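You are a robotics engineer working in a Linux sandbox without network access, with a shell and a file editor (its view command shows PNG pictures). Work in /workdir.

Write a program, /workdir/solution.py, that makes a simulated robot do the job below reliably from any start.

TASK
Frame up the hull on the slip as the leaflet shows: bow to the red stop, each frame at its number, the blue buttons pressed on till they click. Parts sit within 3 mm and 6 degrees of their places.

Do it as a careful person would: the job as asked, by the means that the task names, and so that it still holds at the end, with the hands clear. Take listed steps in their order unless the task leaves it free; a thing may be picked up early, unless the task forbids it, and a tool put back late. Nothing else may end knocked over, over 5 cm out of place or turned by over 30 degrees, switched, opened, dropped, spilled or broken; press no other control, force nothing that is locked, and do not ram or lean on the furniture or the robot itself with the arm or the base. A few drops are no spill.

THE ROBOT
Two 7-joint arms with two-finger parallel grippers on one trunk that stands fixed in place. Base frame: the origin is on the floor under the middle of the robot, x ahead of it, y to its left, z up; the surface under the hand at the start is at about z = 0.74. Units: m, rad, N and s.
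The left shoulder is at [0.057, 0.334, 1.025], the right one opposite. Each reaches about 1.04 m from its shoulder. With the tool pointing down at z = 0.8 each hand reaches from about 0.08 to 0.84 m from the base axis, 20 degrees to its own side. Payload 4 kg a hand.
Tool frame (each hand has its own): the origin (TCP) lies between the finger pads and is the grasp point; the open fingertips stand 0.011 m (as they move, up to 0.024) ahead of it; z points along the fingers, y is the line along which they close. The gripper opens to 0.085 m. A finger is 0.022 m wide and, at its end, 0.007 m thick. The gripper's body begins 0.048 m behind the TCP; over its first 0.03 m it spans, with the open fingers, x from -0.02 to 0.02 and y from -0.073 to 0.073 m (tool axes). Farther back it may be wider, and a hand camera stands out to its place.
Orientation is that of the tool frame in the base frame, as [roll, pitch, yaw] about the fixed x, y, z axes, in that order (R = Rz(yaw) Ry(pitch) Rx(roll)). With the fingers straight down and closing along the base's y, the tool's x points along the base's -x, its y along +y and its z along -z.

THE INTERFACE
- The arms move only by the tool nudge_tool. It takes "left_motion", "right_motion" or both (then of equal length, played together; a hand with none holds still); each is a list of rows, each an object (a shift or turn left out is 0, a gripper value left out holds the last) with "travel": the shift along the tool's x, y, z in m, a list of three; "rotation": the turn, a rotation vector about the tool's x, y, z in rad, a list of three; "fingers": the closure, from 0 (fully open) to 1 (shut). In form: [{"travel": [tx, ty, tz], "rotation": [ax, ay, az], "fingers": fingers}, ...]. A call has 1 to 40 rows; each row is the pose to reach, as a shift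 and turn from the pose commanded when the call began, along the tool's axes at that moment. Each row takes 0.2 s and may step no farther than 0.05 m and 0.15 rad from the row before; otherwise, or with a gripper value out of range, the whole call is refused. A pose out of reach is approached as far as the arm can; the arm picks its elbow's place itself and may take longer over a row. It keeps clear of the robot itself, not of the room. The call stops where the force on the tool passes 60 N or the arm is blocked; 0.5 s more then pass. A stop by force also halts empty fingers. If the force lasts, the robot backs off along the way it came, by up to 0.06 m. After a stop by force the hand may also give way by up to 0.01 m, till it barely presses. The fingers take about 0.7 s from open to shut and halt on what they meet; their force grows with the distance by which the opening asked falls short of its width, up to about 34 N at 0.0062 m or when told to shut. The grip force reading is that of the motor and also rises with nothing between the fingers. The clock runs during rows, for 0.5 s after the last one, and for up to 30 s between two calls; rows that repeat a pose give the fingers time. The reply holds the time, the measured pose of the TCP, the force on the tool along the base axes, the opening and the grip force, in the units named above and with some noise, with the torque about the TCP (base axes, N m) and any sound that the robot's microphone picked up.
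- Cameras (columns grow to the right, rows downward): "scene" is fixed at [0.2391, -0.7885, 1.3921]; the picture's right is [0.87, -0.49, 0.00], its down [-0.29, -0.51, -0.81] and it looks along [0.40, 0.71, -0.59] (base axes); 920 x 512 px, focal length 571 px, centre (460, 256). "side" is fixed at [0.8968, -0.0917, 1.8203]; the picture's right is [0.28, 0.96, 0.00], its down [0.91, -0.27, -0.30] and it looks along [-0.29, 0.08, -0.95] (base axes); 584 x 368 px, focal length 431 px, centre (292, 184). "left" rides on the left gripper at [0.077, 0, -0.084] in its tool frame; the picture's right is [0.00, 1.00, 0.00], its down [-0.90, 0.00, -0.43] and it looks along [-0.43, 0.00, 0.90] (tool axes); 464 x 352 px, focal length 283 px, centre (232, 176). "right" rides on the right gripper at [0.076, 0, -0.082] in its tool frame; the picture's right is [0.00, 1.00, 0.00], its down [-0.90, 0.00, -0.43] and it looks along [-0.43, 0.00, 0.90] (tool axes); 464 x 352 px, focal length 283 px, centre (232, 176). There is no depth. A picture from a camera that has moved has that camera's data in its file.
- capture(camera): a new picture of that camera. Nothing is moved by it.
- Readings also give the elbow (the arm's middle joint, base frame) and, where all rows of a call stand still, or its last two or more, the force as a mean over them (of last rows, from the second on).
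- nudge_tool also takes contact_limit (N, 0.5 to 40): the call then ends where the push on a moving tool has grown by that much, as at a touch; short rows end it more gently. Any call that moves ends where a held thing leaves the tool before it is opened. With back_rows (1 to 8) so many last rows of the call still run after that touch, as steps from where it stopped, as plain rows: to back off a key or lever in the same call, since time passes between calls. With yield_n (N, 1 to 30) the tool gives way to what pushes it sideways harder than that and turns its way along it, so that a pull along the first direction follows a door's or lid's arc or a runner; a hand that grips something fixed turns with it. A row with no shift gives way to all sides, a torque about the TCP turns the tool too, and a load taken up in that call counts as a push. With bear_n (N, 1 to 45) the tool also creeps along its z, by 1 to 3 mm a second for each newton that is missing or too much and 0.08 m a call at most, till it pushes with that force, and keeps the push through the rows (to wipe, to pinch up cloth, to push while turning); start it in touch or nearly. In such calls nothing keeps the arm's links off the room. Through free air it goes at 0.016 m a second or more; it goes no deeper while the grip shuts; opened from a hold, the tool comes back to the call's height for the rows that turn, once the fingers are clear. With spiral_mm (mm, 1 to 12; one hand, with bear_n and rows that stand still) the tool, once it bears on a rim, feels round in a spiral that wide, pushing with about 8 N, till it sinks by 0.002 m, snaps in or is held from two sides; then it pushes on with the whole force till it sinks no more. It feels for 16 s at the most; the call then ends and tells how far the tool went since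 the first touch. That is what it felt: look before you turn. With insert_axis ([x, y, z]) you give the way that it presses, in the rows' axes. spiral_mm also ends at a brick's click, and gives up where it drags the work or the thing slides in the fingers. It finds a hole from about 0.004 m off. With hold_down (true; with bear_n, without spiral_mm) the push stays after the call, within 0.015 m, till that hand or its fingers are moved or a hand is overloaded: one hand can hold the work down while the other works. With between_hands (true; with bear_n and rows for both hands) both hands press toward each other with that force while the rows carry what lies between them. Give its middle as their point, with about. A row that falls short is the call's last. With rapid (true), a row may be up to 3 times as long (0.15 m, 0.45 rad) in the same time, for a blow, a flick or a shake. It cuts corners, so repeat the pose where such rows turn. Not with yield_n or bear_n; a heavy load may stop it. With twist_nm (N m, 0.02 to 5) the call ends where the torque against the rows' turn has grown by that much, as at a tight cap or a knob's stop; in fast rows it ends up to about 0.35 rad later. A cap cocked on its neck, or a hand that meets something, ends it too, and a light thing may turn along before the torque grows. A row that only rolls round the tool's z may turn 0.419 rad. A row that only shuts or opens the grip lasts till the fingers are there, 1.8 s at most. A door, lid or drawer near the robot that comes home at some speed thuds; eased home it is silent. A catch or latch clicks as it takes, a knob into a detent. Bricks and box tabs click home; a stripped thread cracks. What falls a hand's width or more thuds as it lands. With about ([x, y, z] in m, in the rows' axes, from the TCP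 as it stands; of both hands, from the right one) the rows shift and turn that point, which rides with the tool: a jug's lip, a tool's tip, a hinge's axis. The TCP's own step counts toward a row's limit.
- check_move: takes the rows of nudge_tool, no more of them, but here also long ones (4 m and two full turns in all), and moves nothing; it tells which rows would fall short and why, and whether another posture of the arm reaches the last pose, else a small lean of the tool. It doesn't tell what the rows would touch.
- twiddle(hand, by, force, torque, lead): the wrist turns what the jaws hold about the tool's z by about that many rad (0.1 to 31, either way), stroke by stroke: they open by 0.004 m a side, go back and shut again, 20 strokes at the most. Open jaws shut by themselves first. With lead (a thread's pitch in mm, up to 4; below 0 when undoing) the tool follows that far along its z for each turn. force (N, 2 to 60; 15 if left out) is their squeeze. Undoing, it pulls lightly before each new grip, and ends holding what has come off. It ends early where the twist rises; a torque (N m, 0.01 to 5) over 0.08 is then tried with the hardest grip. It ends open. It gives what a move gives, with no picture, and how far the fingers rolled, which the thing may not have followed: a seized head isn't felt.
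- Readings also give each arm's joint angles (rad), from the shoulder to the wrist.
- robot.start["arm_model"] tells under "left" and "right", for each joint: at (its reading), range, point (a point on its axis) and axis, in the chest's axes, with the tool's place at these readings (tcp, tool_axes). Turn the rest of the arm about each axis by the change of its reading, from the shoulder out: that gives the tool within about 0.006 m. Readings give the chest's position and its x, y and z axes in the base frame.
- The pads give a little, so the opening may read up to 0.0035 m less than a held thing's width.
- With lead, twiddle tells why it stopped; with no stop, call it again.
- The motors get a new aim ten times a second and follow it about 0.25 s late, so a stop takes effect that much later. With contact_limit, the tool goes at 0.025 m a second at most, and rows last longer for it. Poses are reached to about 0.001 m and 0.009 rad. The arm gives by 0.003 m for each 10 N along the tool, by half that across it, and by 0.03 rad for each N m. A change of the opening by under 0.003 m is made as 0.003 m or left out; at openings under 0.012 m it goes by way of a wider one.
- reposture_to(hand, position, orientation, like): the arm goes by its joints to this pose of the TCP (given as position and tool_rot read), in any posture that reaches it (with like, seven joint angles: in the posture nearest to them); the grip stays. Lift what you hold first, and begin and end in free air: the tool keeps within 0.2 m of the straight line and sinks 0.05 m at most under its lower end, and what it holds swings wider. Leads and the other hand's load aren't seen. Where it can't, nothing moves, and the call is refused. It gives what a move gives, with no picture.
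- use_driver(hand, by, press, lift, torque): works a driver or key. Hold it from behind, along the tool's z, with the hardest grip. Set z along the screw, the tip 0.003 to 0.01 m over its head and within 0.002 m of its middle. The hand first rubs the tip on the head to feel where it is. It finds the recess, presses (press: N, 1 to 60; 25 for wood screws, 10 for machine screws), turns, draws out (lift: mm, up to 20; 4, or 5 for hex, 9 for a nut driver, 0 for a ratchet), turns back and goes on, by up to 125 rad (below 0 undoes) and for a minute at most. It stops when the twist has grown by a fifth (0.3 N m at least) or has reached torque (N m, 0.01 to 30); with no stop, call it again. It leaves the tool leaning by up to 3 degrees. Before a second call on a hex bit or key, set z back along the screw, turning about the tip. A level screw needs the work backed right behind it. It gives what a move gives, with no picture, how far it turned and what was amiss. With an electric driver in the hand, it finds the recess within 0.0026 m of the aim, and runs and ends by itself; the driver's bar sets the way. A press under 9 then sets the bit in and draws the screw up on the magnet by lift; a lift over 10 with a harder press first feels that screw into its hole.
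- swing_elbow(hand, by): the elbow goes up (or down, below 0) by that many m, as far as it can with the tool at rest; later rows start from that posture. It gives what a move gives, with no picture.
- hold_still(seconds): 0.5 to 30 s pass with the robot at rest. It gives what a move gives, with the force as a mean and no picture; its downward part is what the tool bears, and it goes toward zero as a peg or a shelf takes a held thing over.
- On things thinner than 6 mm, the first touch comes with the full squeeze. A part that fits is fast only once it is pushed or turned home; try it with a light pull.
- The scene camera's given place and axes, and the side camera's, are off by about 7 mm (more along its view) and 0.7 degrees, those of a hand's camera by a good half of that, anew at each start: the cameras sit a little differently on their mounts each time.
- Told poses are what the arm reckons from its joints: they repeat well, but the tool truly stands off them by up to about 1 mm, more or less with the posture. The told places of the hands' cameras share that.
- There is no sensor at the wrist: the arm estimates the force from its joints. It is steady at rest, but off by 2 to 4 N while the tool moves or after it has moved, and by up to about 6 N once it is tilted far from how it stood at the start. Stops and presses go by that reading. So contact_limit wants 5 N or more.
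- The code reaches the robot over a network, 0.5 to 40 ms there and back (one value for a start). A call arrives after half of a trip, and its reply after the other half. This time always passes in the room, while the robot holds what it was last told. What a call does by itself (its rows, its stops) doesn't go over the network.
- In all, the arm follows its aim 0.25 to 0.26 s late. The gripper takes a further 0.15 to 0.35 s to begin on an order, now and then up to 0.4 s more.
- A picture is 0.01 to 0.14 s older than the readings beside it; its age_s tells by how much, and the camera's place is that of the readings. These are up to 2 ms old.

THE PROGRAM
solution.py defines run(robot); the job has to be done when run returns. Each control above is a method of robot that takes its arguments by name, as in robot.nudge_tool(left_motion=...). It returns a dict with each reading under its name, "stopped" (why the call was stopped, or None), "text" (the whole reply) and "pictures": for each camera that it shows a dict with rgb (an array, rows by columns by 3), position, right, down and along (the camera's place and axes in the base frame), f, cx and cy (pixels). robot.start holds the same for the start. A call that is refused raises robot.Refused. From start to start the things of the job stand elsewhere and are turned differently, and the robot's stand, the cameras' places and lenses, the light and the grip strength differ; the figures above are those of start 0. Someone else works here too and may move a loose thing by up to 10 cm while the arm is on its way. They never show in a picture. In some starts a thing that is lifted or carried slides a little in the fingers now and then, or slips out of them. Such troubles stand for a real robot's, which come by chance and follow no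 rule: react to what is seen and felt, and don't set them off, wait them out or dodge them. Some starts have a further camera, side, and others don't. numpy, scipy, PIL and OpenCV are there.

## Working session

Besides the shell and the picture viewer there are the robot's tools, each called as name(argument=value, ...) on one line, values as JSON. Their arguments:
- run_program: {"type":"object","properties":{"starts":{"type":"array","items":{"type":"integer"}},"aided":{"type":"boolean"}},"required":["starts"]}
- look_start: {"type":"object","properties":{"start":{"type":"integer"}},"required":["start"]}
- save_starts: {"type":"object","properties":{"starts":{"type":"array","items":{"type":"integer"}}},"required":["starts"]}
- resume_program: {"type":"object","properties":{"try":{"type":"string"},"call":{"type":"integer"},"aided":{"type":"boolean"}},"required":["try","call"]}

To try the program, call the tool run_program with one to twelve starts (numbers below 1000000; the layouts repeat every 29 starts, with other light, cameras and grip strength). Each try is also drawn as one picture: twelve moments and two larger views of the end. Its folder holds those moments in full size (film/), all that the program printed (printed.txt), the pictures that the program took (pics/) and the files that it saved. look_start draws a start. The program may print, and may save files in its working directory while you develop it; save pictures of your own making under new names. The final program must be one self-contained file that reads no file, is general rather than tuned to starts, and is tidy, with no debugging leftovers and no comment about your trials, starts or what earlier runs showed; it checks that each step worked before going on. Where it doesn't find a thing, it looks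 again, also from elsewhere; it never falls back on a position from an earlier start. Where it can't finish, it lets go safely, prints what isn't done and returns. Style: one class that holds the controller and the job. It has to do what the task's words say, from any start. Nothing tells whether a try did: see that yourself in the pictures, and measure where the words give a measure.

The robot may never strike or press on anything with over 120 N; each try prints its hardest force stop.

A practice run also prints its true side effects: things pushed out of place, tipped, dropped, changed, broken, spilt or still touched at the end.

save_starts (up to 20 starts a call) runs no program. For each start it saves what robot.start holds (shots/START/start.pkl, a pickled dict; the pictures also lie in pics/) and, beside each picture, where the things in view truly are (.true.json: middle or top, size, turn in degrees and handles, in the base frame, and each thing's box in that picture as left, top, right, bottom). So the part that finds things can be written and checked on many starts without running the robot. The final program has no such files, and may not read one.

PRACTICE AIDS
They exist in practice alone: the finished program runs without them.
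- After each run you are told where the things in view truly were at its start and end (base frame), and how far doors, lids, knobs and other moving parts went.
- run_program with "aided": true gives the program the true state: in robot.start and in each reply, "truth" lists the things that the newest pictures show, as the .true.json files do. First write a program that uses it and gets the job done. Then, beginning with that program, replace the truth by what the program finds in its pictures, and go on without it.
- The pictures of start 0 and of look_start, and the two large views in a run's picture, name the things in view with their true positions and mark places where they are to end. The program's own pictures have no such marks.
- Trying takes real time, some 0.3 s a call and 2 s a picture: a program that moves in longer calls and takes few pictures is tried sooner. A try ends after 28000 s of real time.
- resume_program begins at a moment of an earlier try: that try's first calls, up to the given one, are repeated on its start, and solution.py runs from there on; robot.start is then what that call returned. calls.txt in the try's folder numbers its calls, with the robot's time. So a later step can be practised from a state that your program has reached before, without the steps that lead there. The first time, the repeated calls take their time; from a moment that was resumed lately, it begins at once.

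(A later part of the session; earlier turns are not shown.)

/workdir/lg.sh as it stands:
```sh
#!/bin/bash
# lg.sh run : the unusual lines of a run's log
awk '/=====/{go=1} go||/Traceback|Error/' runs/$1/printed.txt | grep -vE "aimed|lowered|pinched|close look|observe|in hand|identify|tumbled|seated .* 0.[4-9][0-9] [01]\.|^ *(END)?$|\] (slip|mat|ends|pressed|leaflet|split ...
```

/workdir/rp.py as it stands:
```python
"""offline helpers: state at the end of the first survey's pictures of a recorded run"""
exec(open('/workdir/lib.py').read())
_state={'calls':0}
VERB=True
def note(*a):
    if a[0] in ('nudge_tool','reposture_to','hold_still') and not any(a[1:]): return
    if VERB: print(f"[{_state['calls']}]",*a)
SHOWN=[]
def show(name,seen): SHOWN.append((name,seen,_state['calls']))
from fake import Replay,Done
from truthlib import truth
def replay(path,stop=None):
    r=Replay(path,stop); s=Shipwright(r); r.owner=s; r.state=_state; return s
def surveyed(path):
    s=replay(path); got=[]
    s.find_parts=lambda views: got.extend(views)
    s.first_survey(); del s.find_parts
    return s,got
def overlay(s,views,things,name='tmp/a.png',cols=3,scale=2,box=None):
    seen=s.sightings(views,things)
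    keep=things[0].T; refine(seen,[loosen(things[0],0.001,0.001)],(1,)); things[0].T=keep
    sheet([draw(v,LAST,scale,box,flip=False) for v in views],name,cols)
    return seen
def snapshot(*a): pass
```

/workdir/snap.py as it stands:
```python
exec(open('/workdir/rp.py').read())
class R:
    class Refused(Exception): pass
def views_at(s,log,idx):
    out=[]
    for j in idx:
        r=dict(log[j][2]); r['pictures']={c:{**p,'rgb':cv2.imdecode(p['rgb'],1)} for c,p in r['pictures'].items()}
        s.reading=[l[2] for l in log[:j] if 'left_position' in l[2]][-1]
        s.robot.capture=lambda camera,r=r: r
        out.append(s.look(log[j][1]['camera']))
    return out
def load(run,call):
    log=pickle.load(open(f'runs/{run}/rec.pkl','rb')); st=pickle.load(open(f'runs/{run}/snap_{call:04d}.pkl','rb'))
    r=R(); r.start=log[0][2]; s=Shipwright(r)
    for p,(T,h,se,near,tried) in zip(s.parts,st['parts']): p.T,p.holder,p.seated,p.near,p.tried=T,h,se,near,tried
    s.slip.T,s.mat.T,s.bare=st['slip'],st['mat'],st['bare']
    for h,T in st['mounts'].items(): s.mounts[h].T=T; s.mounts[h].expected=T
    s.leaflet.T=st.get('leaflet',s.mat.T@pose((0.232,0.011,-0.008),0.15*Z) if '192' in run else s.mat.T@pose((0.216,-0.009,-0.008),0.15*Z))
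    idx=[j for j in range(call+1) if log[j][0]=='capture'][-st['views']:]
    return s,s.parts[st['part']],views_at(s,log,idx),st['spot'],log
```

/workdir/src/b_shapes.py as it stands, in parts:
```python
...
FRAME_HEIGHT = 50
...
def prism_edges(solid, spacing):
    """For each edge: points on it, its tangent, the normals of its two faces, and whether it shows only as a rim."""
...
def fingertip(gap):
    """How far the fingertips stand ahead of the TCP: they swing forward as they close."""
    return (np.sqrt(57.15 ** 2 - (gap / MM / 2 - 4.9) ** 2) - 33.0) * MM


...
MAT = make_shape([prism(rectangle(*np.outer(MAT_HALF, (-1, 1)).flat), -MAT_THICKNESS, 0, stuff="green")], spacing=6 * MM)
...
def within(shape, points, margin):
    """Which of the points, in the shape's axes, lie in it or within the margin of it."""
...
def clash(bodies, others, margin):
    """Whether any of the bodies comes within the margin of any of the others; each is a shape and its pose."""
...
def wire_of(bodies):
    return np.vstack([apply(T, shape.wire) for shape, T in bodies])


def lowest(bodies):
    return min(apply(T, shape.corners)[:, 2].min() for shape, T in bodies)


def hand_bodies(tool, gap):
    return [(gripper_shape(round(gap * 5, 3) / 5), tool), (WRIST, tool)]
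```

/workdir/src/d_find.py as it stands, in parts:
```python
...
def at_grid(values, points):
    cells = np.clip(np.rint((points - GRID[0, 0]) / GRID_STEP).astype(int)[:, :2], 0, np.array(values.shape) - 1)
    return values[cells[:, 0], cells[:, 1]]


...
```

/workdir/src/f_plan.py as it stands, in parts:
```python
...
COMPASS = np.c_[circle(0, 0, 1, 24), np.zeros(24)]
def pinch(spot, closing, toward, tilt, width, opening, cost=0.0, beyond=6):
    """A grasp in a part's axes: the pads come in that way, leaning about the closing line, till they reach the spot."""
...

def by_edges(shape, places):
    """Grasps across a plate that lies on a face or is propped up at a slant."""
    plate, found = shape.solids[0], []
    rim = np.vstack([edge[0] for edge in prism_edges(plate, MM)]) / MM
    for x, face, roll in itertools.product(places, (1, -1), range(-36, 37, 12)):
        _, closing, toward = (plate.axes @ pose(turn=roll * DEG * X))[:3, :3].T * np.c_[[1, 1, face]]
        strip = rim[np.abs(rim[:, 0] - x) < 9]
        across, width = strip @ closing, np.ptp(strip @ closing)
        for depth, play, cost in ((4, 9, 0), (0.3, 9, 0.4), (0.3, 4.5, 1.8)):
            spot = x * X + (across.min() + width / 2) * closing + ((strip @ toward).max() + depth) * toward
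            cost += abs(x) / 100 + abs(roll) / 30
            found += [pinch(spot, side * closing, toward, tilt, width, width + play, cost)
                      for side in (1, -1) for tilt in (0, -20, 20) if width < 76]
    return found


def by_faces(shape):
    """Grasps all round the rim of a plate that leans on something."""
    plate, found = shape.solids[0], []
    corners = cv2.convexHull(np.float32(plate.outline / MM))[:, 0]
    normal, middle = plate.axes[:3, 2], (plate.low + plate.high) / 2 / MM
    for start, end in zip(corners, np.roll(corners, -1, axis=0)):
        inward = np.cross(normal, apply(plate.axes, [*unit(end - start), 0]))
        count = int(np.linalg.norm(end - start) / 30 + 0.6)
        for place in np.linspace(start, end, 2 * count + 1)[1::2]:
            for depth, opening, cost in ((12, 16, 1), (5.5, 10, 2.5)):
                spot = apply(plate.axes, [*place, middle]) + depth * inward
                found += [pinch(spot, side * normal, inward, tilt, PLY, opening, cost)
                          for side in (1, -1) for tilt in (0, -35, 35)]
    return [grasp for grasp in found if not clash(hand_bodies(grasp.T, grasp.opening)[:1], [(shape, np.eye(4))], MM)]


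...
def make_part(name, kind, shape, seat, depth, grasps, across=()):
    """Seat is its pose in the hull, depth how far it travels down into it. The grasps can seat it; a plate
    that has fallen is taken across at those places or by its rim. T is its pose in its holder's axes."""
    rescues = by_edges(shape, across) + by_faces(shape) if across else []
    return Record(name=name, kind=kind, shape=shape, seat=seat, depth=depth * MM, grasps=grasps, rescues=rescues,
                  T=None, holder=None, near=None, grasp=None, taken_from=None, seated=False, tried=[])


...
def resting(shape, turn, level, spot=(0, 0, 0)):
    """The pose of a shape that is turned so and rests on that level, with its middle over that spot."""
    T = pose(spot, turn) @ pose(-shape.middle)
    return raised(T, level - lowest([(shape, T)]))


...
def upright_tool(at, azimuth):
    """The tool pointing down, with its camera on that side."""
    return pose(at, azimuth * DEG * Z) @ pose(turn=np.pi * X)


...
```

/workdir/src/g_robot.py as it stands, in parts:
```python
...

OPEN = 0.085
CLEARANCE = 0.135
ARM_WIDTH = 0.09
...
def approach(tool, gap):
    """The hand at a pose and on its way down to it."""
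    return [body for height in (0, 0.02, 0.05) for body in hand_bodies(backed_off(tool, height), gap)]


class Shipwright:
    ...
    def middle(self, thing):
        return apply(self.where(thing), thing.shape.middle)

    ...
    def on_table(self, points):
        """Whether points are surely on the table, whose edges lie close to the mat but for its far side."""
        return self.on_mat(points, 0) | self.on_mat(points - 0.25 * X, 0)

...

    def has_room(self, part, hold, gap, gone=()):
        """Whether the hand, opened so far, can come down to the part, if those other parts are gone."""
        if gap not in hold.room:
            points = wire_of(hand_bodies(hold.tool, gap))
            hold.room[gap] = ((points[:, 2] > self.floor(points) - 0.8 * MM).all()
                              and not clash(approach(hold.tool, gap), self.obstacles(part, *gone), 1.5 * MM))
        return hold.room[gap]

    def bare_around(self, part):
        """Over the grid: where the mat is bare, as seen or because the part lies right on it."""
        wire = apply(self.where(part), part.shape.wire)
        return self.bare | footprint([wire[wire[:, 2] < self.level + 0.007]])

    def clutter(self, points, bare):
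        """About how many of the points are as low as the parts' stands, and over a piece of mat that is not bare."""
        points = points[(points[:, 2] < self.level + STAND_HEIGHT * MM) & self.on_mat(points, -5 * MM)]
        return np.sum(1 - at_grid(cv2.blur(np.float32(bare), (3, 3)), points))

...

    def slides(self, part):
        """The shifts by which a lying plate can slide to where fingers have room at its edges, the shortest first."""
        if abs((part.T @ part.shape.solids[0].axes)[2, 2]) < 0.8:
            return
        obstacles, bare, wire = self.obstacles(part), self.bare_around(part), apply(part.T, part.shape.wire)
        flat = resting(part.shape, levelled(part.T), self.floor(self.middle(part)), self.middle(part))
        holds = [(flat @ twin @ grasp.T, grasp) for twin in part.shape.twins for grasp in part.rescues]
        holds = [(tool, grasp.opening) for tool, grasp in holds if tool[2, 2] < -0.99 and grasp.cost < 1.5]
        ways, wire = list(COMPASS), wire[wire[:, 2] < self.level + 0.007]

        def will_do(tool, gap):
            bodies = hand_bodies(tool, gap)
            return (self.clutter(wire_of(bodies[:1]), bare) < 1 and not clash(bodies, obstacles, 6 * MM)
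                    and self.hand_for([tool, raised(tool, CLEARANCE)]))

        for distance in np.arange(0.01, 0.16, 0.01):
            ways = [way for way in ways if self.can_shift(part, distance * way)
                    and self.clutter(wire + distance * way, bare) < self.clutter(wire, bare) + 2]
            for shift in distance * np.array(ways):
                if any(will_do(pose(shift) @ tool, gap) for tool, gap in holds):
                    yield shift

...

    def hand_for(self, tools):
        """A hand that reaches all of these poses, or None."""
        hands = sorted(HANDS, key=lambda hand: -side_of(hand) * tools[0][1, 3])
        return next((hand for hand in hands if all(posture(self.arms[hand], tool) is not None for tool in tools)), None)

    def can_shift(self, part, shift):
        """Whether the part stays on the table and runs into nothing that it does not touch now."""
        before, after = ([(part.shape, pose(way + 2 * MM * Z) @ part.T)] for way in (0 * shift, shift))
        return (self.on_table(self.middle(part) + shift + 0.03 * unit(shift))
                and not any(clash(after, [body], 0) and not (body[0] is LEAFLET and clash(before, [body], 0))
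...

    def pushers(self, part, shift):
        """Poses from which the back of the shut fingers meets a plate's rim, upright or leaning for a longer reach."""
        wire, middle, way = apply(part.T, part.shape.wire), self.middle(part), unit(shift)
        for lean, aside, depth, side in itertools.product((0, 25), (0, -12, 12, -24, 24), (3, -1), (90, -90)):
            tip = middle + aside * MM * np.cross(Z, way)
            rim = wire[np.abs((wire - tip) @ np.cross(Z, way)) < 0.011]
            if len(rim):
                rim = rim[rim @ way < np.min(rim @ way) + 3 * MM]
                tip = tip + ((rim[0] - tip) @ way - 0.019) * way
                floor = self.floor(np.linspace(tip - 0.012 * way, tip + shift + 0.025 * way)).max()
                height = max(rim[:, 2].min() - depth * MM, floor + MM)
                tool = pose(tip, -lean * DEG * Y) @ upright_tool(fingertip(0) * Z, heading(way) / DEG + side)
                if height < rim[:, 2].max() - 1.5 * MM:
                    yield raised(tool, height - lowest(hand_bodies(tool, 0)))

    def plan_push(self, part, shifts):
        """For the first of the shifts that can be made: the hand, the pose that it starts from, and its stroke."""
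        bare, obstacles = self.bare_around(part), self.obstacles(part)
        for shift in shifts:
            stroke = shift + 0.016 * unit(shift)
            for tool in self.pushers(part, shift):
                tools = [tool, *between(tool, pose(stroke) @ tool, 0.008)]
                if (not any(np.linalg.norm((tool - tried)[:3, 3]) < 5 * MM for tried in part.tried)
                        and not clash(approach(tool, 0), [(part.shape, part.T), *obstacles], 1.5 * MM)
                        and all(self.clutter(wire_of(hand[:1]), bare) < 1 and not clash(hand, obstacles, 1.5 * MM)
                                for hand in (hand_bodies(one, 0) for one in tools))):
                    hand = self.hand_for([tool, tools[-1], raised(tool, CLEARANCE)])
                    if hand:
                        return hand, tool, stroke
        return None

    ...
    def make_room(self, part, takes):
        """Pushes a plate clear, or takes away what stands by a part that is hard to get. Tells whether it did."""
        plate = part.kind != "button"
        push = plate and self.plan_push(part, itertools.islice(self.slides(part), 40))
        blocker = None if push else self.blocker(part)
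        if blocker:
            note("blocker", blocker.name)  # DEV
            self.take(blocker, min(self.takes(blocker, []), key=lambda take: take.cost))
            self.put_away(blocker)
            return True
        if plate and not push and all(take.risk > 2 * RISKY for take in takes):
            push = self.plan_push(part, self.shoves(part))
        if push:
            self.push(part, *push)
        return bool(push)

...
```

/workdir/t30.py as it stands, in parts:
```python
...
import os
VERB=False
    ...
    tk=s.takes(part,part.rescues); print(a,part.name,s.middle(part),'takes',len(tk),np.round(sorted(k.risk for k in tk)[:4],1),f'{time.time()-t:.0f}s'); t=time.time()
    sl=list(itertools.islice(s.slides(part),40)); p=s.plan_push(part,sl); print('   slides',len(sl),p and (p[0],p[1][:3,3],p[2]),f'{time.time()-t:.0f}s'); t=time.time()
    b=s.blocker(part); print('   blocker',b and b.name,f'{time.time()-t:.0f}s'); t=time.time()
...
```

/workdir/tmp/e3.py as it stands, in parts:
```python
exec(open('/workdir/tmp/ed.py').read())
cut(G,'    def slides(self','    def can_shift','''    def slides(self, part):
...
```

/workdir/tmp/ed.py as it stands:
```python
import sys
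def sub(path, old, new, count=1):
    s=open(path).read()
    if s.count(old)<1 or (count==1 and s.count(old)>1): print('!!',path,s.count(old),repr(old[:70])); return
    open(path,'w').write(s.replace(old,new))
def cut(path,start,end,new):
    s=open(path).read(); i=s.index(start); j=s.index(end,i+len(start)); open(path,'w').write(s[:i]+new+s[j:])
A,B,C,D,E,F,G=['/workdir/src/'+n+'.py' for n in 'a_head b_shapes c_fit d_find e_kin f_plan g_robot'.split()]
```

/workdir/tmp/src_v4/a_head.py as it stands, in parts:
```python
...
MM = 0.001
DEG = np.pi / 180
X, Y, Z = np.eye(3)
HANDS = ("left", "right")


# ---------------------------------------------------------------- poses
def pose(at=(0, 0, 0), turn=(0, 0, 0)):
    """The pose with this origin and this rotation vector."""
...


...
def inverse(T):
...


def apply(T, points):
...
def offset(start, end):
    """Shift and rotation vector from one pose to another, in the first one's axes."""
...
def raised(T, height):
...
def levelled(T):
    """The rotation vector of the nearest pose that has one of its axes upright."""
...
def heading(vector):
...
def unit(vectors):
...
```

run_program(starts=[279,291,292])

```text
start 279: the program ran to its end; ended at 2506 s after 1204 calls; force stops 0; side effects: none; picture: runs/021_start279/film.png
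truly, at the start (base frame, m): building slip middle [0.576, -0.057, 0.763], turned -90.0 degrees; keel middle [0.429, -0.088, 0.785], turned -90.0 degrees; hull frame middle [0.403, 0.264, 0.773], turned -90.0 degrees; hull frame middle [0.527, 0.221, 0.773], turned -90.0 degrees; hull frame middle [0.403, 0.178, 0.773], turned -90.0 degrees; hull frame middle [0.527, 0.307, 0.773], turned -90.0 degrees; hull frame middle [0.527, 0.178, 0.773], turned -90.0 degrees; hull frame middle [0.403, 0.221, 0.773], turned -90.0 degrees; hull frame middle [0.527, 0.264, 0.773], turned -90.0 degrees; hull frame middle [0.403, 0.307, 0.773], turned -90.0 degrees; stringer middle [0.338, -0.112, 0.756], turned 89.0 degrees; stringer middle [0.389, -0.08, 0.756], turned -90.0 degrees; aft deck middle [0.423, -0.403, 0.765], turned -90.0 degrees; fore deck middle [0.604, -0.43, 0.761], turned -50.0 degrees; deck button middle [0.297, -0.45, 0.748], turned 85.0 degrees; deck button middle [0.3, -0.476, 0.748], turned -94.0 degrees
truly, at the end (base frame, m): building slip middle [0.576, -0.057, 0.763], turned -90.0 degrees; keel middle [0.576, -0.064, 0.805], turned -90.0 degrees; hull frame middle [0.576, 0.096, 0.805], turned -90.0 degrees; hull frame middle [0.576, 0.058, 0.805], turned -91.0 degrees; hull frame middle [0.576, 0.02, 0.805], turned -90.0 degrees; hull frame middle [0.576, -0.018, 0.805], turned -90.0 degrees; hull frame middle [0.576, -0.056, 0.805], turned -90.0 degrees; hull frame middle [0.576, -0.094, 0.805], turned -89.0 degrees; hull frame middle [0.576, -0.132, 0.805], turned -90.0 degrees; hull frame middle [0.576, -0.17, 0.805], turned -91.0 degrees; stringer middle [0.6, -0.036, 0.822], turned 90.0 degrees; stringer middle [0.552, -0.036, 0.822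], turned -90.0 degrees; aft deck middle [0.576, 0.025, 0.839], turned -90.0 degrees; fore deck middle [0.576, -0.144, 0.839], turned -90.0 degrees; deck button middle [0.576, 0.077, 0.842], turned -152.0 degrees; deck button middle [0.576, -0.189, 0.842], turned -28.0 degrees
hull is framed up.
cpu 360 calls 1204 left []
                                                                                                                                                                                                                                                                                                                                                                                                                                                                                                                                                                                                                                                                                                                                                                                                                                                                                                                                                                                                                                                                                                                                                                                                                                                                                                                                                                                                                                                                                                                                                                                                                                                                                                                                                                                                                                                                                                                                                                                                                                                                                                                                                            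                                                                                                                                                                                                                                                                                                                                                                                      END

start 291: the program ran to its end; ended at 2525 s after 1105 calls; force stops 0; side effects: none; picture: runs/021_start291/film.png
truly, at the start (base frame, m): building slip middle [0.484, 0.123, 0.763], turned -90.0 degrees; keel middle [0.376, 0.12, 0.785], turned -90.0 degrees; hull frame middle [0.349, 0.472, 0.773], turned -90.0 degrees; hull frame middle [0.473, 0.429, 0.773], turned -90.0 degrees; hull frame middle [0.35, 0.386, 0.773], turned -90.0 degrees; hull frame middle [0.473, 0.515, 0.773], turned -90.0 degrees; hull frame middle [0.474, 0.386, 0.773], turned -90.0 degrees; hull frame middle [0.349, 0.429, 0.773], turned -90.0 degrees; hull frame middle [0.473, 0.472, 0.773], turned -90.0 degrees; hull frame middle [0.349, 0.515, 0.773], turned -90.0 degrees; stringer middle [0.284, 0.176, 0.756], turned -93.0 degrees; stringer middle [0.336, 0.128, 0.756], turned -90.0 degrees; aft deck middle [0.371, -0.195, 0.765], turned -90.0 degrees; fore deck middle [0.501, -0.199, 0.765], turned -90.0 degrees; deck button middle [0.271, -0.268, 0.755], turned 122.0 degrees; deck button middle [0.335, -0.33, 0.747], turned 68.0 degrees
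truly, at the end (base frame, m): building slip middle [0.484, 0.123, 0.763], turned -90.0 degrees; keel middle [0.485, 0.116, 0.806], turned -90.0 degrees; hull frame middle [0.484, 0.275, 0.805], turned -90.0 degrees; hull frame middle [0.484, 0.238, 0.805], turned -90.0 degrees; hull frame middle [0.485, 0.2, 0.805], turned -90.0 degrees; hull frame middle [0.485, 0.162, 0.805], turned -90.0 degrees; hull frame middle [0.485, 0.123, 0.805], turned -91.0 degrees; hull frame middle [0.485, 0.086, 0.805], turned -89.0 degrees; hull frame middle [0.59, -0.021, 0.742], turned 15.0 degrees; hull frame middle [0.485, 0.01, 0.805], turned -90.0 degrees; stringer middle [0.509, 0.143, 0.821], turned -90.0 degrees; stringer middle [0.461, 0.143, 0.822], turned -90.0 degrees; aft deck middle [0.485, 0.205, 0.84], turned -90.0 degrees; fore deck middle [0.486, 0.036, 0.84], turned -89.0 degrees; deck button middle [0.485, 0.257, 0.842], turned 158.0 degrees; deck button middle [0.485, -0.009, 0.842], turned 143.0 degrees
ramed up.
cpu 437 calls 1105 left ['frame 7']
                                                                                                                                                                                                                                                                                                                                                                                                                                                                                                                                                                                                                                                                                                                                                                                                                                                                                                                                                                                                                                                                                                                                                                                                                                                                                                                                                                             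                                                                                                                                                                                                                                                                                                                                                                                                                                                                                                                                                                                                                                                                                                                                                                                                                                                                                                                                                                                                                                                                                                                                                                     END

start 292: the program ran to its end; ended at 2039 s after 978 calls; force stops 0; side effects: none; picture: runs/021_start292/film.png
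truly, at the start (base frame, m): building slip middle [0.637, 0.065, 0.763], turned -90.0 degrees; keel middle [0.529, 0.062, 0.785], turned -90.0 degrees; hull frame middle [0.503, 0.414, 0.773], turned -90.0 degrees; hull frame middle [0.627, 0.371, 0.773], turned -90.0 degrees; hull frame middle [0.503, 0.328, 0.773], turned -90.0 degrees; hull frame middle [0.627, 0.457, 0.773], turned -90.0 degrees; hull frame middle [0.627, 0.328, 0.773], turned -90.0 degrees; hull frame middle [0.503, 0.371, 0.773], turned -90.0 degrees; hull frame middle [0.627, 0.414, 0.773], turned -90.0 degrees; hull frame middle [0.503, 0.457, 0.773], turned -90.0 degrees; stringer middle [0.428, 0.019, 0.756], turned -81.0 degrees; stringer middle [0.489, 0.07, 0.756], turned -90.0 degrees; aft deck middle [0.523, -0.253, 0.765], turned -90.0 degrees; fore deck middle [0.692, -0.221, 0.764], turned 177.0 degrees; deck button middle [0.441, -0.271, 0.755], turned 104.0 degrees; deck button middle [0.411, -0.373, 0.747], turned -23.0 degrees
truly, at the end (base frame, m): building slip middle [0.637, 0.065, 0.763], turned -90.0 degrees; keel middle [0.637, 0.057, 0.805], turned -90.0 degrees; hull frame middle [0.637, 0.216, 0.805], turned -90.0 degrees; hull frame middle [0.637, 0.179, 0.805], turned -91.0 degrees; hull frame middle [0.637, 0.141, 0.805], turned 90.0 degrees; hull frame middle [0.637, 0.102, 0.805], turned -90.0 degrees; hull frame middle [0.637, 0.064, 0.805], turned -90.0 degrees; hull frame middle [0.637, 0.026, 0.805], turned 91.0 degrees; hull frame middle [0.637, -0.011, 0.805], turned -89.0 degrees; hull frame middle [0.637, -0.05, 0.805], turned -90.0 degrees; stringer middle [0.661, 0.083, 0.822], turned 90.0 degrees; stringer middle [0.613, 0.084, 0.822], turned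 -90.0 degrees; aft deck middle [0.637, 0.146, 0.839], turned -90.0 degrees; fore deck middle [0.638, -0.023, 0.839], turned -90.0 degrees; deck button middle [0.637, 0.198, 0.842], turned 168.0 degrees; deck button middle [0.637, -0.068, 0.842], turned -27.0 degrees
 hull is framed up.
cpu 304 calls 978 left []
                                                                                                                                                                                                                                                                                                                                                                                                                                                                                                                                                                                                                                                                                                                                                                                                                                                                                                                                                                                                                                                                                                                                                                                                                                                                                                                                                                                                                                                                                                                                                                                                                                                                                                                                                                                                                                                                                                                                                                                                                                                                                                                                                                      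                                                                                                                                                                                                                                                                                                                                                                            END
```

```bash
cd /workdir; for r in 279 291 292; do echo "--- $r"; ./lg.sh 021_start$r 120 | grep -v "examine\|=====\|calibration\|inspect"; done
```

```text
--- 279
[62] DROP keel 0.49 0.31 [ 0.505 -0.076  0.921] thud
fit_in keel: dropped on purpose
[82]   found keel 0.73 [ 0.495 -0.084  0.761] [ 0.   -0.97  0.25]
[82] takes 74 [0. 0. 0. 0. 0.]
[195] DROP frame 2 0.53 0.11 [0.541 0.174 0.907] thud
fit_in frame 2: dropped on purpose
[268] DROP frame 3 0.94 0.04 [0.579 0.018 0.877] None
fit_in frame 3: dropped on purpose
[288]   found frame 3 0.70 [0.576 0.02  0.805] [ 0.   -0.01  1.  ]
[341] DROP frame 4 0.16 0.94 [0.527 0.307 0.95 ] None
fit_in frame 4: dropped on purpose
[411] DROP frame 5 0.72 0.00 [0.533 0.148 0.908] thud
fit_in frame 5: dropped on purpose
[431]   found frame 5 0.68 [0.526 0.179 0.773] [-0.    0.01  1.  ]
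[478] DROP frame 6 0.21 0.84 [0.403 0.222 0.94 ] None
fit_in frame 6: dropped on purpose
[549] DROP frame 7 0.51 0.96 [ 0.577 -0.144  0.906] None
fit_in frame 7: dropped on purpose
[569]   found frame 7 0.81 [ 0.435 -0.058  0.751] [ 0.01 -1.   -0.  ]
[569] takes 80 [0. 0. 0. 0. 0.]
[640] DROP frame 8 0.26 0.83 [0.403 0.307 0.939] None
fit_in frame 8: dropped on purpose
[722] DROP port stringer 0.72 0.64 [ 0.535 -0.056  0.892] thud
fit_in port stringer: dropped on purpose
[830] nudge_tool stopped in row 5 (right hand): the held thing left the tool; the commanded pose is now the measured one
fit_in aft deck: it slipped out of the fingers
[905] DROP fore deck 0.45 0.91 [ 0.575 -0.141  0.906] None
fit_in fore deck: dropped on purpose
[925]   found fore deck 0.88 [ 0.5   -0.262  0.768] [-0.03  0.27  0.96]
[970] takes 4 [0. 0. 0. 0.]
[988] reposture_to stopped (right hand): the held thing left the tool; the commanded pose is now the measured one thud
fit_in aft button: it slipped out of the fingers
[1010]   found aft button 5.8 [ 0.376 -0.275  0.76 ]
[1070] takes 4 [0. 0. 0. 0.]
[1125] DROP fore button 0.32 0.33 [ 0.471 -0.249  0.891] thud
fit_in fore button: dropped on purpose
[1145]   found fore button 5.7 [ 0.427 -0.282  0.76 ]
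[1177] NO WATCH
[1188] seated fore button 0.83 5.4 mm 1.2 deg
The hull is framed up.
cpu 360 calls 1204 left []
--- 291
[103] DROP frame 1 0.00 0.33 [0.35  0.471 0.882] None
fit_in frame 1: dropped on purpose
[212] DROP frame 3 0.13 0.71 [0.349 0.385 0.924] None
fit_in frame 3: dropped on purpose
[324] DROP frame 5 0.81 0.07 [0.483 0.12  0.879] None
fit_in frame 5: dropped on purpose
[344]   found frame 5 0.75 [0.484 0.121 0.828] [-0.01 -0.72  0.69]
[344] takes 80 [0. 0. 0. 0. 0.]
[391] DROP frame 6 0.83 0.60 [0.485 0.086 0.899] None
fit_in frame 6: dropped on purpose
[411]   found frame 6 0.66 [0.485 0.085 0.805] [-0.   -0.01  1.  ]
[469] DROP frame 7 0.82 0.94 [0.488 0.045 0.914] None
fit_in frame 7: dropped on purpose
[489]   found frame 7 0.77 [ 0.565 -0.019  0.749] [-0.05  0.98 -0.21]
[489] takes 0 []
[489] push frame 7 left [-0.    -0.076  0.   ] [ 0.565 -0.019  0.749]
[494] pushed [ 0.001 -0.059  0.003] [1.3, -1.3, -0.3]
[516]   found frame 7 0.70 [ 0.582 -0.058  0.747] [ 0.    0.98 -0.18]
[516] takes 0 []
[516] push frame 7 left [-0.014 -0.054  0.   ] [ 0.582 -0.058  0.747]
[521] pushed [-0.014 -0.054  0.001] [-0.7, 2.9, 6.5]
[542] takes 0 []
[542] push frame 7 right [0.    0.046 0.   ] [ 0.589 -0.089  0.743]
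[547] pushed [ 0.001  0.046 -0.   ] [1.9, -0.1, -0.6]
[568] takes 0 []
[568] push frame 7 right [0.    0.046 0.   ] [ 0.589 -0.058  0.743]
[573] pushed [0.    0.046 0.003] [1.4, -2.5, 4.2]
[594] takes 0 []
[594] push frame 7 left [-0.    -0.046  0.   ] [ 0.589 -0.039  0.743]
[599] pushed [ 0.001 -0.045  0.003] [0.1, 4.3, 4.7]
[620] takes 0 []
[620] push frame 7 right [0.    0.046 0.   ] [ 0.589 -0.063  0.743]
[625] pushed [0.    0.046 0.003] [0.8, -3.0, 1.7]
[646] takes 0 []
[646] push frame 7 left [-0.    -0.046  0.   ] [ 0.59  -0.039  0.743]
[652] pushed [-0.    -0.042  0.005] [0.1, 0.5, 3.3]
[673] takes 0 []
[673] push frame 7 right [0.    0.046 0.   ] [ 0.591 -0.053  0.743]
[678] pushed [ 0.     0.046 -0.   ] [1.0, -0.2, -0.9]
[680] GAVE UP frame 7
[742] DROP port stringer 0.08 0.12 [0.284 0.176 0.84 ] None
fit_in port stringer: dropped on purpose
[819] DROP starboard stringer 0.57 0.63 [0.445 0.142 0.891] thud
fit_in starboard stringer: dropped on purpose
[895] DROP aft deck 0.02 0.38 [ 0.371 -0.196  0.877] thud
fit_in aft deck: dropped on purpose
[916]   found aft deck 0.87 [ 0.37  -0.194  0.766] [-0.   -0.01  1.  ]
The hull is framed up.
cpu 437 calls 1105 left ['frame 7']
--- 292
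[104] DROP frame 1 0.94 0.25 [0.637 0.217 0.885] None
fit_in frame 1: dropped on purpose
[175] DROP frame 2 0.10 0.14 [0.627 0.371 0.859] None
fit_in frame 2: dropped on purpose
[247] DROP frame 3 0.52 0.32 [0.563 0.244 0.907] thud
fit_in frame 3: dropped on purpose
[267]   found frame 3 0.70 [0.487 0.292 0.79 ] [ 0.97 -0.    0.22]
[319] DROP frame 4 0.27 0.05 [0.627 0.458 0.849] None
fit_in frame 4: dropped on purpose
[392] DROP frame 5 0.05 0.48 [0.627 0.328 0.899] thud
fit_in frame 5: dropped on purpose
[460] DROP frame 6 0.32 0.87 [0.63  0.045 0.907] None
fit_in frame 6: dropped on purpose
[480]   found frame 6 0.63 [0.575 0.088 0.782] [-0.76 -0.    0.64]
[535] DROP frame 7 0.54 0.61 [0.633 0.124 0.909] None
fit_in frame 7: dropped on purpose
[555] takes 0 []
[555] push frame 7 left [0.    0.026 0.   ] [0.563 0.243 0.751]
[560] pushed [-0.     0.027 -0.   ] [-0.9, 0.3, 1.2]
[581] takes 8 [0. 0. 0. 0. 0.]
[685] DROP port stringer 0.40 0.17 [0.496 0.037 0.891] thud
fit_in port stringer: dropped on purpose
[705] takes 390 [0. 0. 0. 0. 0.]
The hull is framed up.
cpu 304 calls 978 left []
```

```bash
cd /workdir && OMP_NUM_THREADS=1 python t28.py 021_start291:489 021_start291:516 021_start291:542 021_start291:673 && cat > t31.py <<'E'
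exec(open('snap.py').read())
VERB=False
run,call=sys.argv[1].split(':'); s,part,views,spot,log=load(run,int(call))
part.T,s.bare=pickle.load(open(f'tmp/found_{run}_{call}.pkl','rb')); part.holder=None
for d in (0.01,0.03,0.06,0.1): print(d,[int(round(heading(w)/DEG)) for w in COMPASS if s.can_shift(part,d*w)])
print([np.round(x[:2]*1e3).tolist() for x in itertools.islice(s.slides(part),12)])
print(s.mat.T[:3,3],offset(s.mat.T,s.leaflet.T))
E
OMP_NUM_THREADS=1 python t31.py 021_start291:542
```

```text
021_start291:489 frame 7 0.7687288698999042 [ 0.565 -0.019  0.749] -7.724583469510771 9.25360692773114
021_start291:516 frame 7 0.7039069268218973 [ 0.582 -0.058  0.747] -6.992361120175317 5.870687064638447
021_start291:542 frame 7 0.7508733977639878 [ 0.589 -0.089  0.743] -7.025700435551174 -2.881316128199307
021_start291:673 frame 7 0.755542815455379 [ 0.591 -0.053  0.743] -7.21063678645173 -3.1607075832220666
0.01 [0, 15, 30, 45, 60, 75, 90, -90, -75, -60, -45, -30, -15]
0.03 [0, 15, 30, 45, 60, 75, 90, -90, -75, -60, -45, -30, -15]
0.06 [0, 15, 30, 45, 60, 75, 90, -90, -75, -60, -45, -30, -15]
0.1 [0, 15, 30, 45, 60, 75, 90, -90, -75, -60, -45, -30, -15]
[]
[0.412 0.122 0.748] [ 0.214 -0.128 -0.008  0.     0.     0.021]
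```

View /workdir/tmp/a.png

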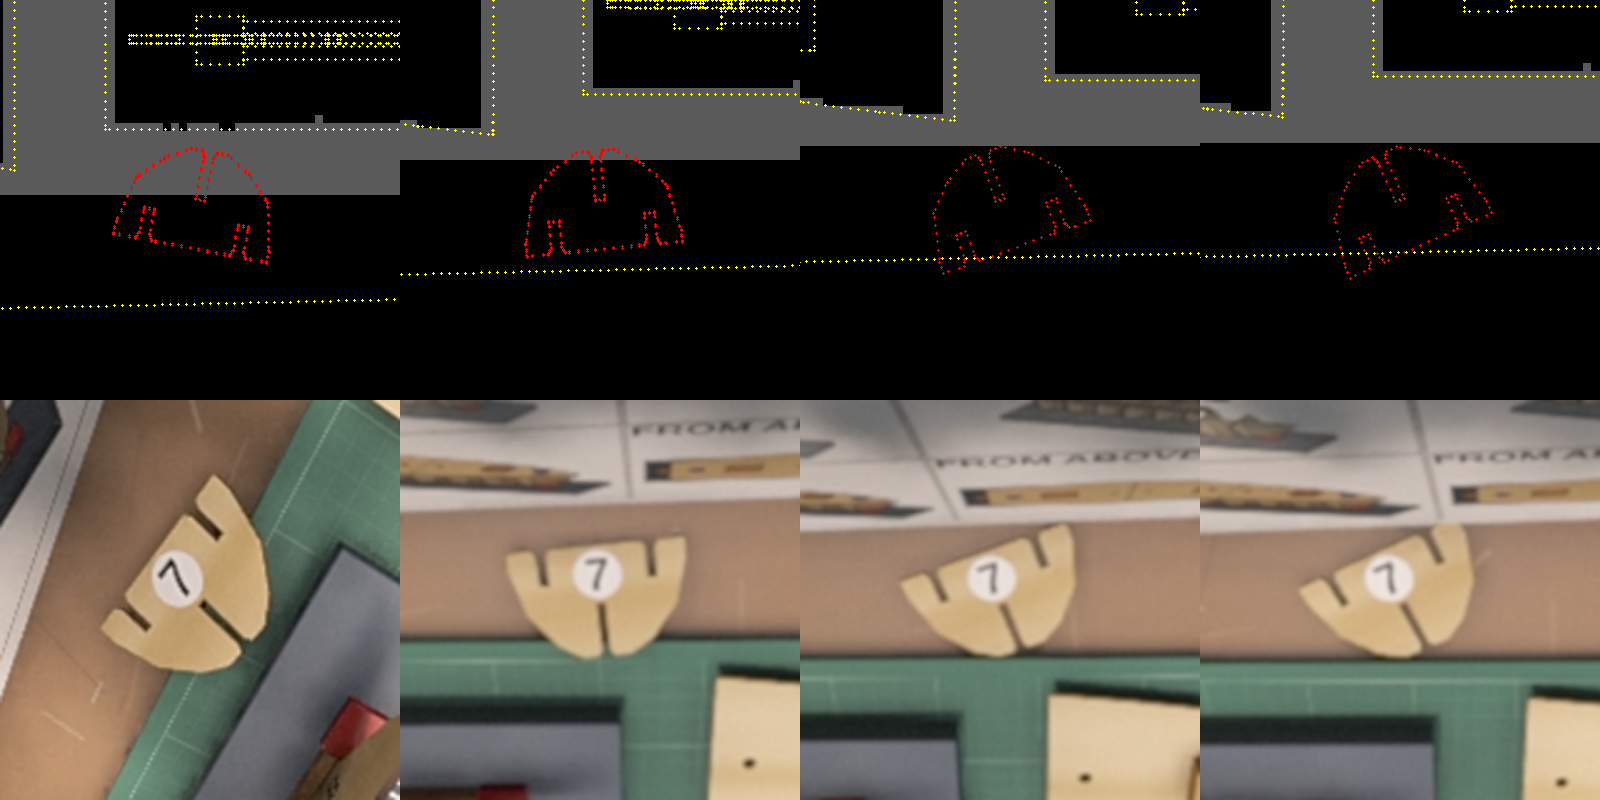

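```bash
cd /workdir && cat > tmp/e4.py <<'E'
exec(open('/workdir/tmp/ed.py').read())
cut(F,'def by_edges(shape','def by_faces','''def by_edges(shape, places):
    """Grasps across a plate that lies on a face or is propped up at a slant. Each place is an axis and how far along."""
    plate, found = shape.solids[0], []
    rim, normal = np.vstack([edge[0] for edge in prism_edges(plate, MM)]) / MM, plate.axes[:3, 2]
    for (axis, place), face, roll in itertools.product(places, (1, -1), range(-36, 37, 12)):
        closing, toward = apply(pose(turn=roll * DEG * axis), [np.cross(normal, axis), face * normal])
        strip = rim[np.abs(rim @ axis - place) < 9]
        across, width = strip @ closing, np.ptp(strip @ closing)
        for depth, play, cost in ((4, 9, 0), (0.3, 9, 0.4), (0.3, 4.5, 1.8)):
            spot = place * axis + (across.min() + width / 2) * closing + ((strip @ toward).max() + depth) * toward
            cost += abs(place) / 100 + abs(roll) / 30
            found += [pinch(spot, side * closing, toward, tilt, width, width + play, cost)
                      for side in (1, -1) for tilt in (0, -20, 20) if (width + play) * MM < OPEN]
    return found


''')
sub(F,'''    rescues = by_edges(shape, across) + by_faces(shape) if across else []''','''    places = [(X, x) for x in across] + [(Z, FRAME_HEIGHT - 8)] * (kind == "frame")
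    rescues = by_edges(shape, places) + by_faces(shape) if places else []''')
sub(G,'OPEN = 0.085\n','')
sub(A,'HANDS = ("left", "right")\n','HANDS = ("left", "right")\nOPEN = 0.085\n')
cut(G,'    def slides(self','    def hand_for','''    def shifts(self, part):
        """The shifts by which a plate can be pushed without running into anything, the shortest first."""
        bodies, bare = self.obstacles(part) + [(MAT, self.mat.T)], self.bare_around(part)
        wire = apply(part.T, part.shape.wire)

        def overlaps(shift):
            inner = [within(shape, apply(inverse(T), wire + shift + 2 * MM * Z), 0).sum() for shape, T in bodies]
            return np.array([*inner, self.clutter(wire[wire[:, 2] < self.level + 0.007] + shift, bare) // 2])

        ways, allowed = list(COMPASS), overlaps(0 * X) + 10 * (overlaps(0 * X) > 0)
        for distance in np.arange(0.01, 0.27, 0.01):
            ways = [way for way in ways if (overlaps(distance * way) <= allowed).all()
                    and self.on_table(self.middle(part) + (distance + 0.03) * way)]
            yield from (distance * way for way in ways)

    def slides(self, part):
        """The shifts that bring a lying plate to where fingers have room at its edges, the shortest first."""
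        obstacles, bare = self.obstacles(part), self.bare_around(part)
        flat = resting(part.shape, levelled(part.T), self.floor(self.middle(part)), self.middle(part))
        holds = [(flat @ twin @ grasp.T, grasp) for twin in part.shape.twins for grasp in part.rescues]
        holds = [(tool, grasp.opening) for tool, grasp in holds if tool[2, 2] < -0.99 and grasp.cost < 1.5]

        def will_do(tool, gap):
            bodies = hand_bodies(tool, gap)
            return (self.over_floor(bodies) and self.clutter(wire_of(bodies[:1]), bare) < 1
                    and not clash(bodies, obstacles, 6 * MM) and self.hand_for([tool, raised(tool, CLEARANCE)]))

        for shift in self.shifts(part) if abs((part.T @ part.shape.solids[0].axes)[2, 2]) > 0.8 else ():
            drop = self.floor(self.middle(part) + shift) - self.floor(self.middle(part))
            if any(will_do(pose(shift + drop * Z) @ tool, gap) for tool, gap in holds):
                yield shift

    def shoves(self, part):
        """The shifts that bring a plate farthest into the open, the best first."""
        room, wire = self.room(part), apply(part.T, part.shape.wire)
        shifts = [max(np.linalg.norm(shift), 0.03) * unit(shift) for shift in self.shifts(part)]
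        return sorted(shifts, key=lambda shift: 5 * np.linalg.norm(shift) - at_grid(room, wire + shift).clip(0, 12).mean())

''')
cut(G,'    def pushers(self','    def plan_push','''    def pushers(self, part, shift):
        """Poses from which the back of the shut fingers meets a plate's rim squarely, upright or leaning for reach."""
        wire, way = apply(part.T, part.shape.wire), unit(shift)
        faces = [pose(turn=turn * DEG * Z)[:3, :3] @ way for turn in sorted(range(-30, 31, 5), key=abs)]
        for lean, aside in itertools.product((0, 25), (0, -12, 12, -24, 24)):
            tip = self.middle(part) + aside * MM * np.cross(Z, way)
            rim = wire[np.abs((wire - tip) @ np.cross(Z, way)) < 0.011]
            if len(rim) == 0:
                continue
            face = max(faces, key=lambda face: np.sum(rim @ face < np.min(rim @ face) + MM))
            rim = rim[rim @ face < np.min(rim @ face) + 3 * MM]
            tip = tip + ((rim[0] - tip) @ face - 0.018) / (way @ face) * way
            floor = self.floor(np.linspace(tip - 0.012 * way, tip + shift + 0.025 * way)).max()
            for depth, side in itertools.product((3, -1), (90, -90)):
                height = max(rim[:, 2].min() - depth * MM, floor + 0.4 * MM)
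                tool = pose(tip, -lean * DEG * Y) @ upright_tool(fingertip(0) * Z, heading(face) / DEG + side)
                if height < rim[:, 2].max() - 2 * MM:
                    yield raised(tool, height - lowest(hand_bodies(tool, 0)))

''')
cut(G,'    def has_room(self','    def bare_around','''    def over_floor(self, bodies):
        points = wire_of(bodies)
        return (points[:, 2] > self.floor(points) - 0.8 * MM).all()

    def has_room(self, part, hold, gap, gone=()):
        """Whether the hand, opened so far, can come down to the part, if those other parts are gone."""
        if gap not in hold.room:
            hold.room[gap] = (self.over_floor(hand_bodies(hold.tool, gap))
                              and not clash(approach(hold.tool, gap), self.obstacles(part, *gone), 1.5 * MM))
        return hold.room[gap]

''')
sub(G,'itertools.islice(self.slides(part), 40)','itertools.islice(self.slides(part), 60)')
E
python tmp/e4.py && grep -n "can_shift" src/*.py; sed -i 's/slides(part),40/slides(part),60/; /blocker/d' t30.py;  OMP_NUM_THREADS=1 python t30.py 021_start291:489 021_start291:516 021_start291:542 021_start291:673 020_start230:389 020_start230:570 020_start241:245 019_start203:307 019_start203:121 019_start192:1007 | cut -c1-130
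```

```text
src/g_robot.py:755:    def can_shift(self, part, shift):
021_start291:489 frame 7 [ 0.565 -0.019  0.749] takes 4 [0. 0. 0. 0.] 2s
   slides 0 None 0s
   shove ('left', array([0.553, 0.026, 0.772]), array([-0.   , -0.046,  0.   ])) 0s
021_start291:516 frame 7 [ 0.582 -0.058  0.747] takes 2 [0. 0.] 2s
   slides 0 None 0s
   shove ('left', array([ 0.572, -0.004,  0.769]), array([-0.   , -0.206,  0.   ])) 0s
021_start291:542 frame 7 [ 0.589 -0.089  0.743] takes 0 [] 3s
   slides 0 None 0s
   shove ('left', array([ 0.579, -0.028,  0.766]), array([-0.   , -0.176,  0.   ])) 0s
021_start291:673 frame 7 [ 0.591 -0.053  0.743] takes 0 [] 3s
   slides 0 None 0s
   shove ('left', array([0.581, 0.01 , 0.766]), array([-0.   , -0.216,  0.   ])) 0s
020_start230:389 frame 5 [0.585 0.281 0.761] takes 6 [1.2 1.8 1.8 1.9] 1s
   slides 51 ('left', array([0.53 , 0.236, 0.795]), array([0.048, 0.028, 0.   ])) 1s
   shove ('left', array([0.53 , 0.236, 0.795]), array([0.109, 0.063, 0.   ])) 0s
020_start230:570 frame 6 [0.448 0.137 0.766] takes 118 [0. 0. 0. 0.] 3s
   slides 60 ('left', array([0.391, 0.137, 0.788]), array([0.026, 0.   , 0.   ])) 1s
   shove ('left', array([0.46 , 0.094, 0.787]), array([0.   , 0.136, 0.   ])) 0s
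020_start241:245 frame 4 [0.546 0.368 0.76 ] takes 0 [] 1s
   slides 0 None 0s
   shove ('left', array([0.605, 0.389, 0.785]), array([-0.048, -0.028,  0.   ])) 0s
019_start203:307 frame 4 [0.764 0.24  0.744] takes 0 [] 1s
   slides 14 None 2s
   shove None 4s
019_start203:121 frame 1 [0.612 0.261 0.773] takes 0 [] 0s
   slides 0 None 0s
   shove ('left', array([0.557, 0.261, 0.798]), array([0.176, 0.   , 0.   ])) 0s
019_start192:1007 port stringer [ 0.411 -0.095  0.75 ] takes 0 [] 11s
   slides 60 None 4s
   shove ('right', array([ 0.397, -0.241,  0.772]), array([0.014, 0.054, 0.   ])) 8s
```

```bash
cd /workdir && python - <<'E'
exec(open('/workdir/tmp/ed.py').read())
cut(G,'    def can_shift(self','    def pushers','')
E
grep -n "def " src/g_robot.py | sed -n 62,80p; for f in src/*.py; do grep -v "# DEV" $f | awk -v f=$(basename $f | cut -c1) 'length>120{print f": "$0}'; done
```

```text
457:    def is_taken(self, trial):
467:    def find_parts(self, views, bar=SEEN):
476:    def first_survey(self):
490:    def find_mat(self, views, farther_views):
496:    def find_leaflet(self, views):
501:    def survey(self, views, bar):
512:    def seek(self, part, spot):
527:    def locate(self, part):
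547:    def choose(self, part):
556:    def confirm(self, part, share):
561:    def examine(self, button):
587:    def identify(self, part, views):
600:    def holds(self, part, at, grasps=None, hands=HANDS, slant=0.4):
617:    def over_floor(self, bodies):
621:    def has_room(self, part, hold, gap, gone=()):
628:    def bare_around(self, part):
633:    def clutter(self, points, bare):
638:    def takes(self, part, rescues, gone=()):
650:    def risk(self, part):
b:     side = [(half, FRAME_HEIGHT), (half, 44), (0.86 * half, bilge), (0.555 * half, 4 + (bilge - 14) * 0.6), (0.24 * half, 0)]
b:     return make_shape([plate, block], [prism(circle(x, 0, 3.3, 12), PLY, PLY, stuff="black", round_=True) for x in holes])
b: MAT = make_shape([prism(rectangle(*np.outer(MAT_HALF, (-1, 1)).flat), -MAT_THICKNESS, 0, stuff="green")], spacing=6 * MM)
c:         steps = np.vstack([best, np.repeat(best, 40, 0) + random.normal(size=(1600, len(spread))) @ np.linalg.cholesky(scatter).T])
c:             step = np.linalg.solve(information, edges.jacobian.T @ (weight * edges.places[rows, nearest]) - off / spread ** 2)
c:     stuff = [np.maximum(wood, dark * ramp(red, -0.22, -0.08)), np.maximum(plastic, dark * ramp(blue - red, -0.55, -0.3)),
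c:                   f=picture["f"], size=np.array(rgb.shape[1::-1]), centre=np.array([picture["cx"], picture["cy"]]) - 0.5,
d:     xx, xy, yy = (cv2.GaussianBlur((a * b).sum(2), (0, 0), 1.0)[rows, columns] for a, b in ((dx, dx), (dx, dy), (dy, dy)))
d:     maps = {key: edge_maps(views, edges, *key, low - margin * CELL, size + 2 * margin) for key in set(zip(colours, heights))}
d:                 best[better], height[better], turns[better] = score.max(0)[better], score.argmax(0)[better] - sunk, turn.as_rotvec()
d: GRID = np.stack(np.meshgrid(np.arange(0.1, 1.0, GRID_STEP), np.arange(-0.9, 0.9, GRID_STEP), 0, indexing="ij"), -1)[:, :, 0]
d:     steps = np.array(list(itertools.product(np.linspace(-0.1, 0.1, 11), np.linspace(-0.2, 0.2, 17), np.linspace(-0.35, 0.35, 11))))
d:             white = sample(ramp(view.rgb.min(2) / (view.rgb.max(2) + 1), 0.62, 0.78) * ramp(view.rgb[..., 1], 70, 110), pixels)
f:     """Grasps across a plate that lies on a face or is propped up at a slant. Each place is an axis and how far along."""
f:     by_ends = [pinch((0, 0.6, middle), side * Z, -Y, tilt, BUTTON_HEIGHT, 25, 0, 4) for side in (1, -1) for tilt in (0, -22, 22)]
g:         things = [thing for thing in self.things()[1:] if thing.holder not in HANDS and not any(thing is one for one in but)]
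g:         for shift in ((-0.08, 0, 0.03), (0, 0, 0.08), (-0.16, 0, 0.08), (0.08, 0, 0.08), (0, side_of(hand) * 0.12, 0.05)):
g:                 if all(self.is_free(hand, joints, margin) for a, b in zip(corners, corners[1:]) for joints in swing(a, b)):
g:             if self.call("reposture_to", hand=hand, position=list(tool[:3, 3]), orientation=list(angles), like=list(joints)):
g:             return view.covers + [(cover.shape, self.chain(view, cover)) for cover in self.things() if cover is not thing]
g:         return [sighting(view, thing.shape, self.chain(view, thing), covers(view, thing)) for view in views for thing in things]
g:             tools = [upright_tool(self.mat.T[:3, 3] + (x, side * y, 0.27), side * azimuth) @ camera for x, y, azimuth in spots]
g:             for T, turn in itertools.product(propose([view], [unexplained(view)], SLIP, pose(level * Z), *self.region(0.05), 2), (0, np.pi)):
g:         unknowns = [loosen(self.slip, 3, (0.002, 0.002, 1)), *self.mounts.values(), *(loosen(view.tool, 0.4, 0.12) for view in views)]
g:             if (share > bar if stray else share > SURE and not self.doubt(trial)) and waiting and not self.is_taken(trial):
g:                 square = Record(shape=shape, T=resting(shape, levelled(trial.T), level, self.middle(trial)), holder=None)
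g:                     found.append((self.fit(views, square, 1.5, 1, 6, 0.4, 0.1, ends=0.3) - self.doubt(square) + 0.04, square))
g:         """What speaks against a find: it is sunk in the mat or hangs beside it, or the same was sought there in vain."""
g:         """Looks from all sides for a part that has fallen or been moved near that spot. Returns the rated finds of a plate."""
g:         """Lets a part change places with another one of its shape that is easier to get; tells whether its place is known."""
g:         tools = [vantage(middle, azimuth, 45, 0.22) @ inverse(self.mounts[hand].T) for azimuth in (0, 70, -70, 125, -125, 35, -35)]
g:         shares = [self.fit([view], Record(shape=BUTTON, T=button.T, holder=None), 0.3, 1, 3, 0.3, 0.1) for view in views]
g:         ends = [(*darkness_of_end(view, button.T, height), height) for view in views for height in (0, BUTTON_HEIGHT * MM)]
g:         shares = [self.fit(views, Record(shape=frame.shape, T=place, holder=None), 2, 0.5, 5, 0.3, 0.1) for frame in rivals]
g:                     found.append(Record(hand=hand, grasp=grasp, twin=twin, at=at, tool=tool, joints=low, cost=cost, room={}))
g:             if any(clash(hand_bodies(tool, put.grasp.opening), hand_bodies(giver, take.grasp.opening), 4 * MM) for tool in line):
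g:                 joints = [posture(self.arms[take.hand], at @ giver), *(posture(self.arms[put.hand], at @ tool) for tool in line)]
g:         return sorted(shifts, key=lambda shift: 5 * np.linalg.norm(shift) - at_grid(room, wire + shift).clip(0, 12).mean())
g:                 if at_grid(clear, apply(at, part.shape.wire)).all() and not clash([(part.shape, at)], self.obstacles(part), 0.03):
g:                 first = next(self.pairs(part, takes, self.holds(part, at, distinct(take.grasp for take in takes))), None)
g:             if joints is not None and facing > 0.3 and self.arms_apart(hand, joints, self.joints(other(hand))) > ARM_WIDTH + 0.06:
g:                 hidden = np.any([blocked(shape, T, points, camera[:3, 3]) for shape, T in worker + self.obstacles()], axis=0)
g:                 rated.append((3 * hidden.mean() - min(facing, 0.7) + 3 * distance + 0.3 * (strain(joints) - own_side), tool))
g:         ways = [body for height in (-0.08, -0.04, 0, 0.04) for body in self.carried(other(hand), raised(worker, height))]
g:         leans = sorted((pose(turn=roll * DEG * X) for roll in range(-40, 41, 10)), key=lambda lean: -abs(lean[2, :3] @ normal))
g:         for spot, azimuth in itertools.product(GRID[::5, ::5].reshape(-1, 3)[np.argsort(-room[::5, ::5].ravel())[:30]], range(0, 360, 30)):
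g:             unknowns = [loosen(self.slip, (1.5, 1.5, 0.7), (0.002, 0.002, 0.3)), *(loosen(view.tool, 0.8, 0.2) for view in views[1:])]
g:         """Lowers the held part into its seat by sight and by feel. Where it meets something, it lifts and looks again."""
g:         puts = sorted(self.holds(part, self.goal(part), [grasp], [hand]), key=lambda put: put.cost + 0.15 * np.abs(put.joints - self.joints(hand)).max())
g:             part.T = part.seat @ pose(np.clip(play[:3], -0.6 * MM, 0.6 * MM) * (1, 1, 0), play[5] * Z * (part.kind == "frame"))
g:                 views += itertools.islice(self.look_from(hand, [camera @ inverse(self.mounts[hand].T) for camera in cameras]), 2)
```

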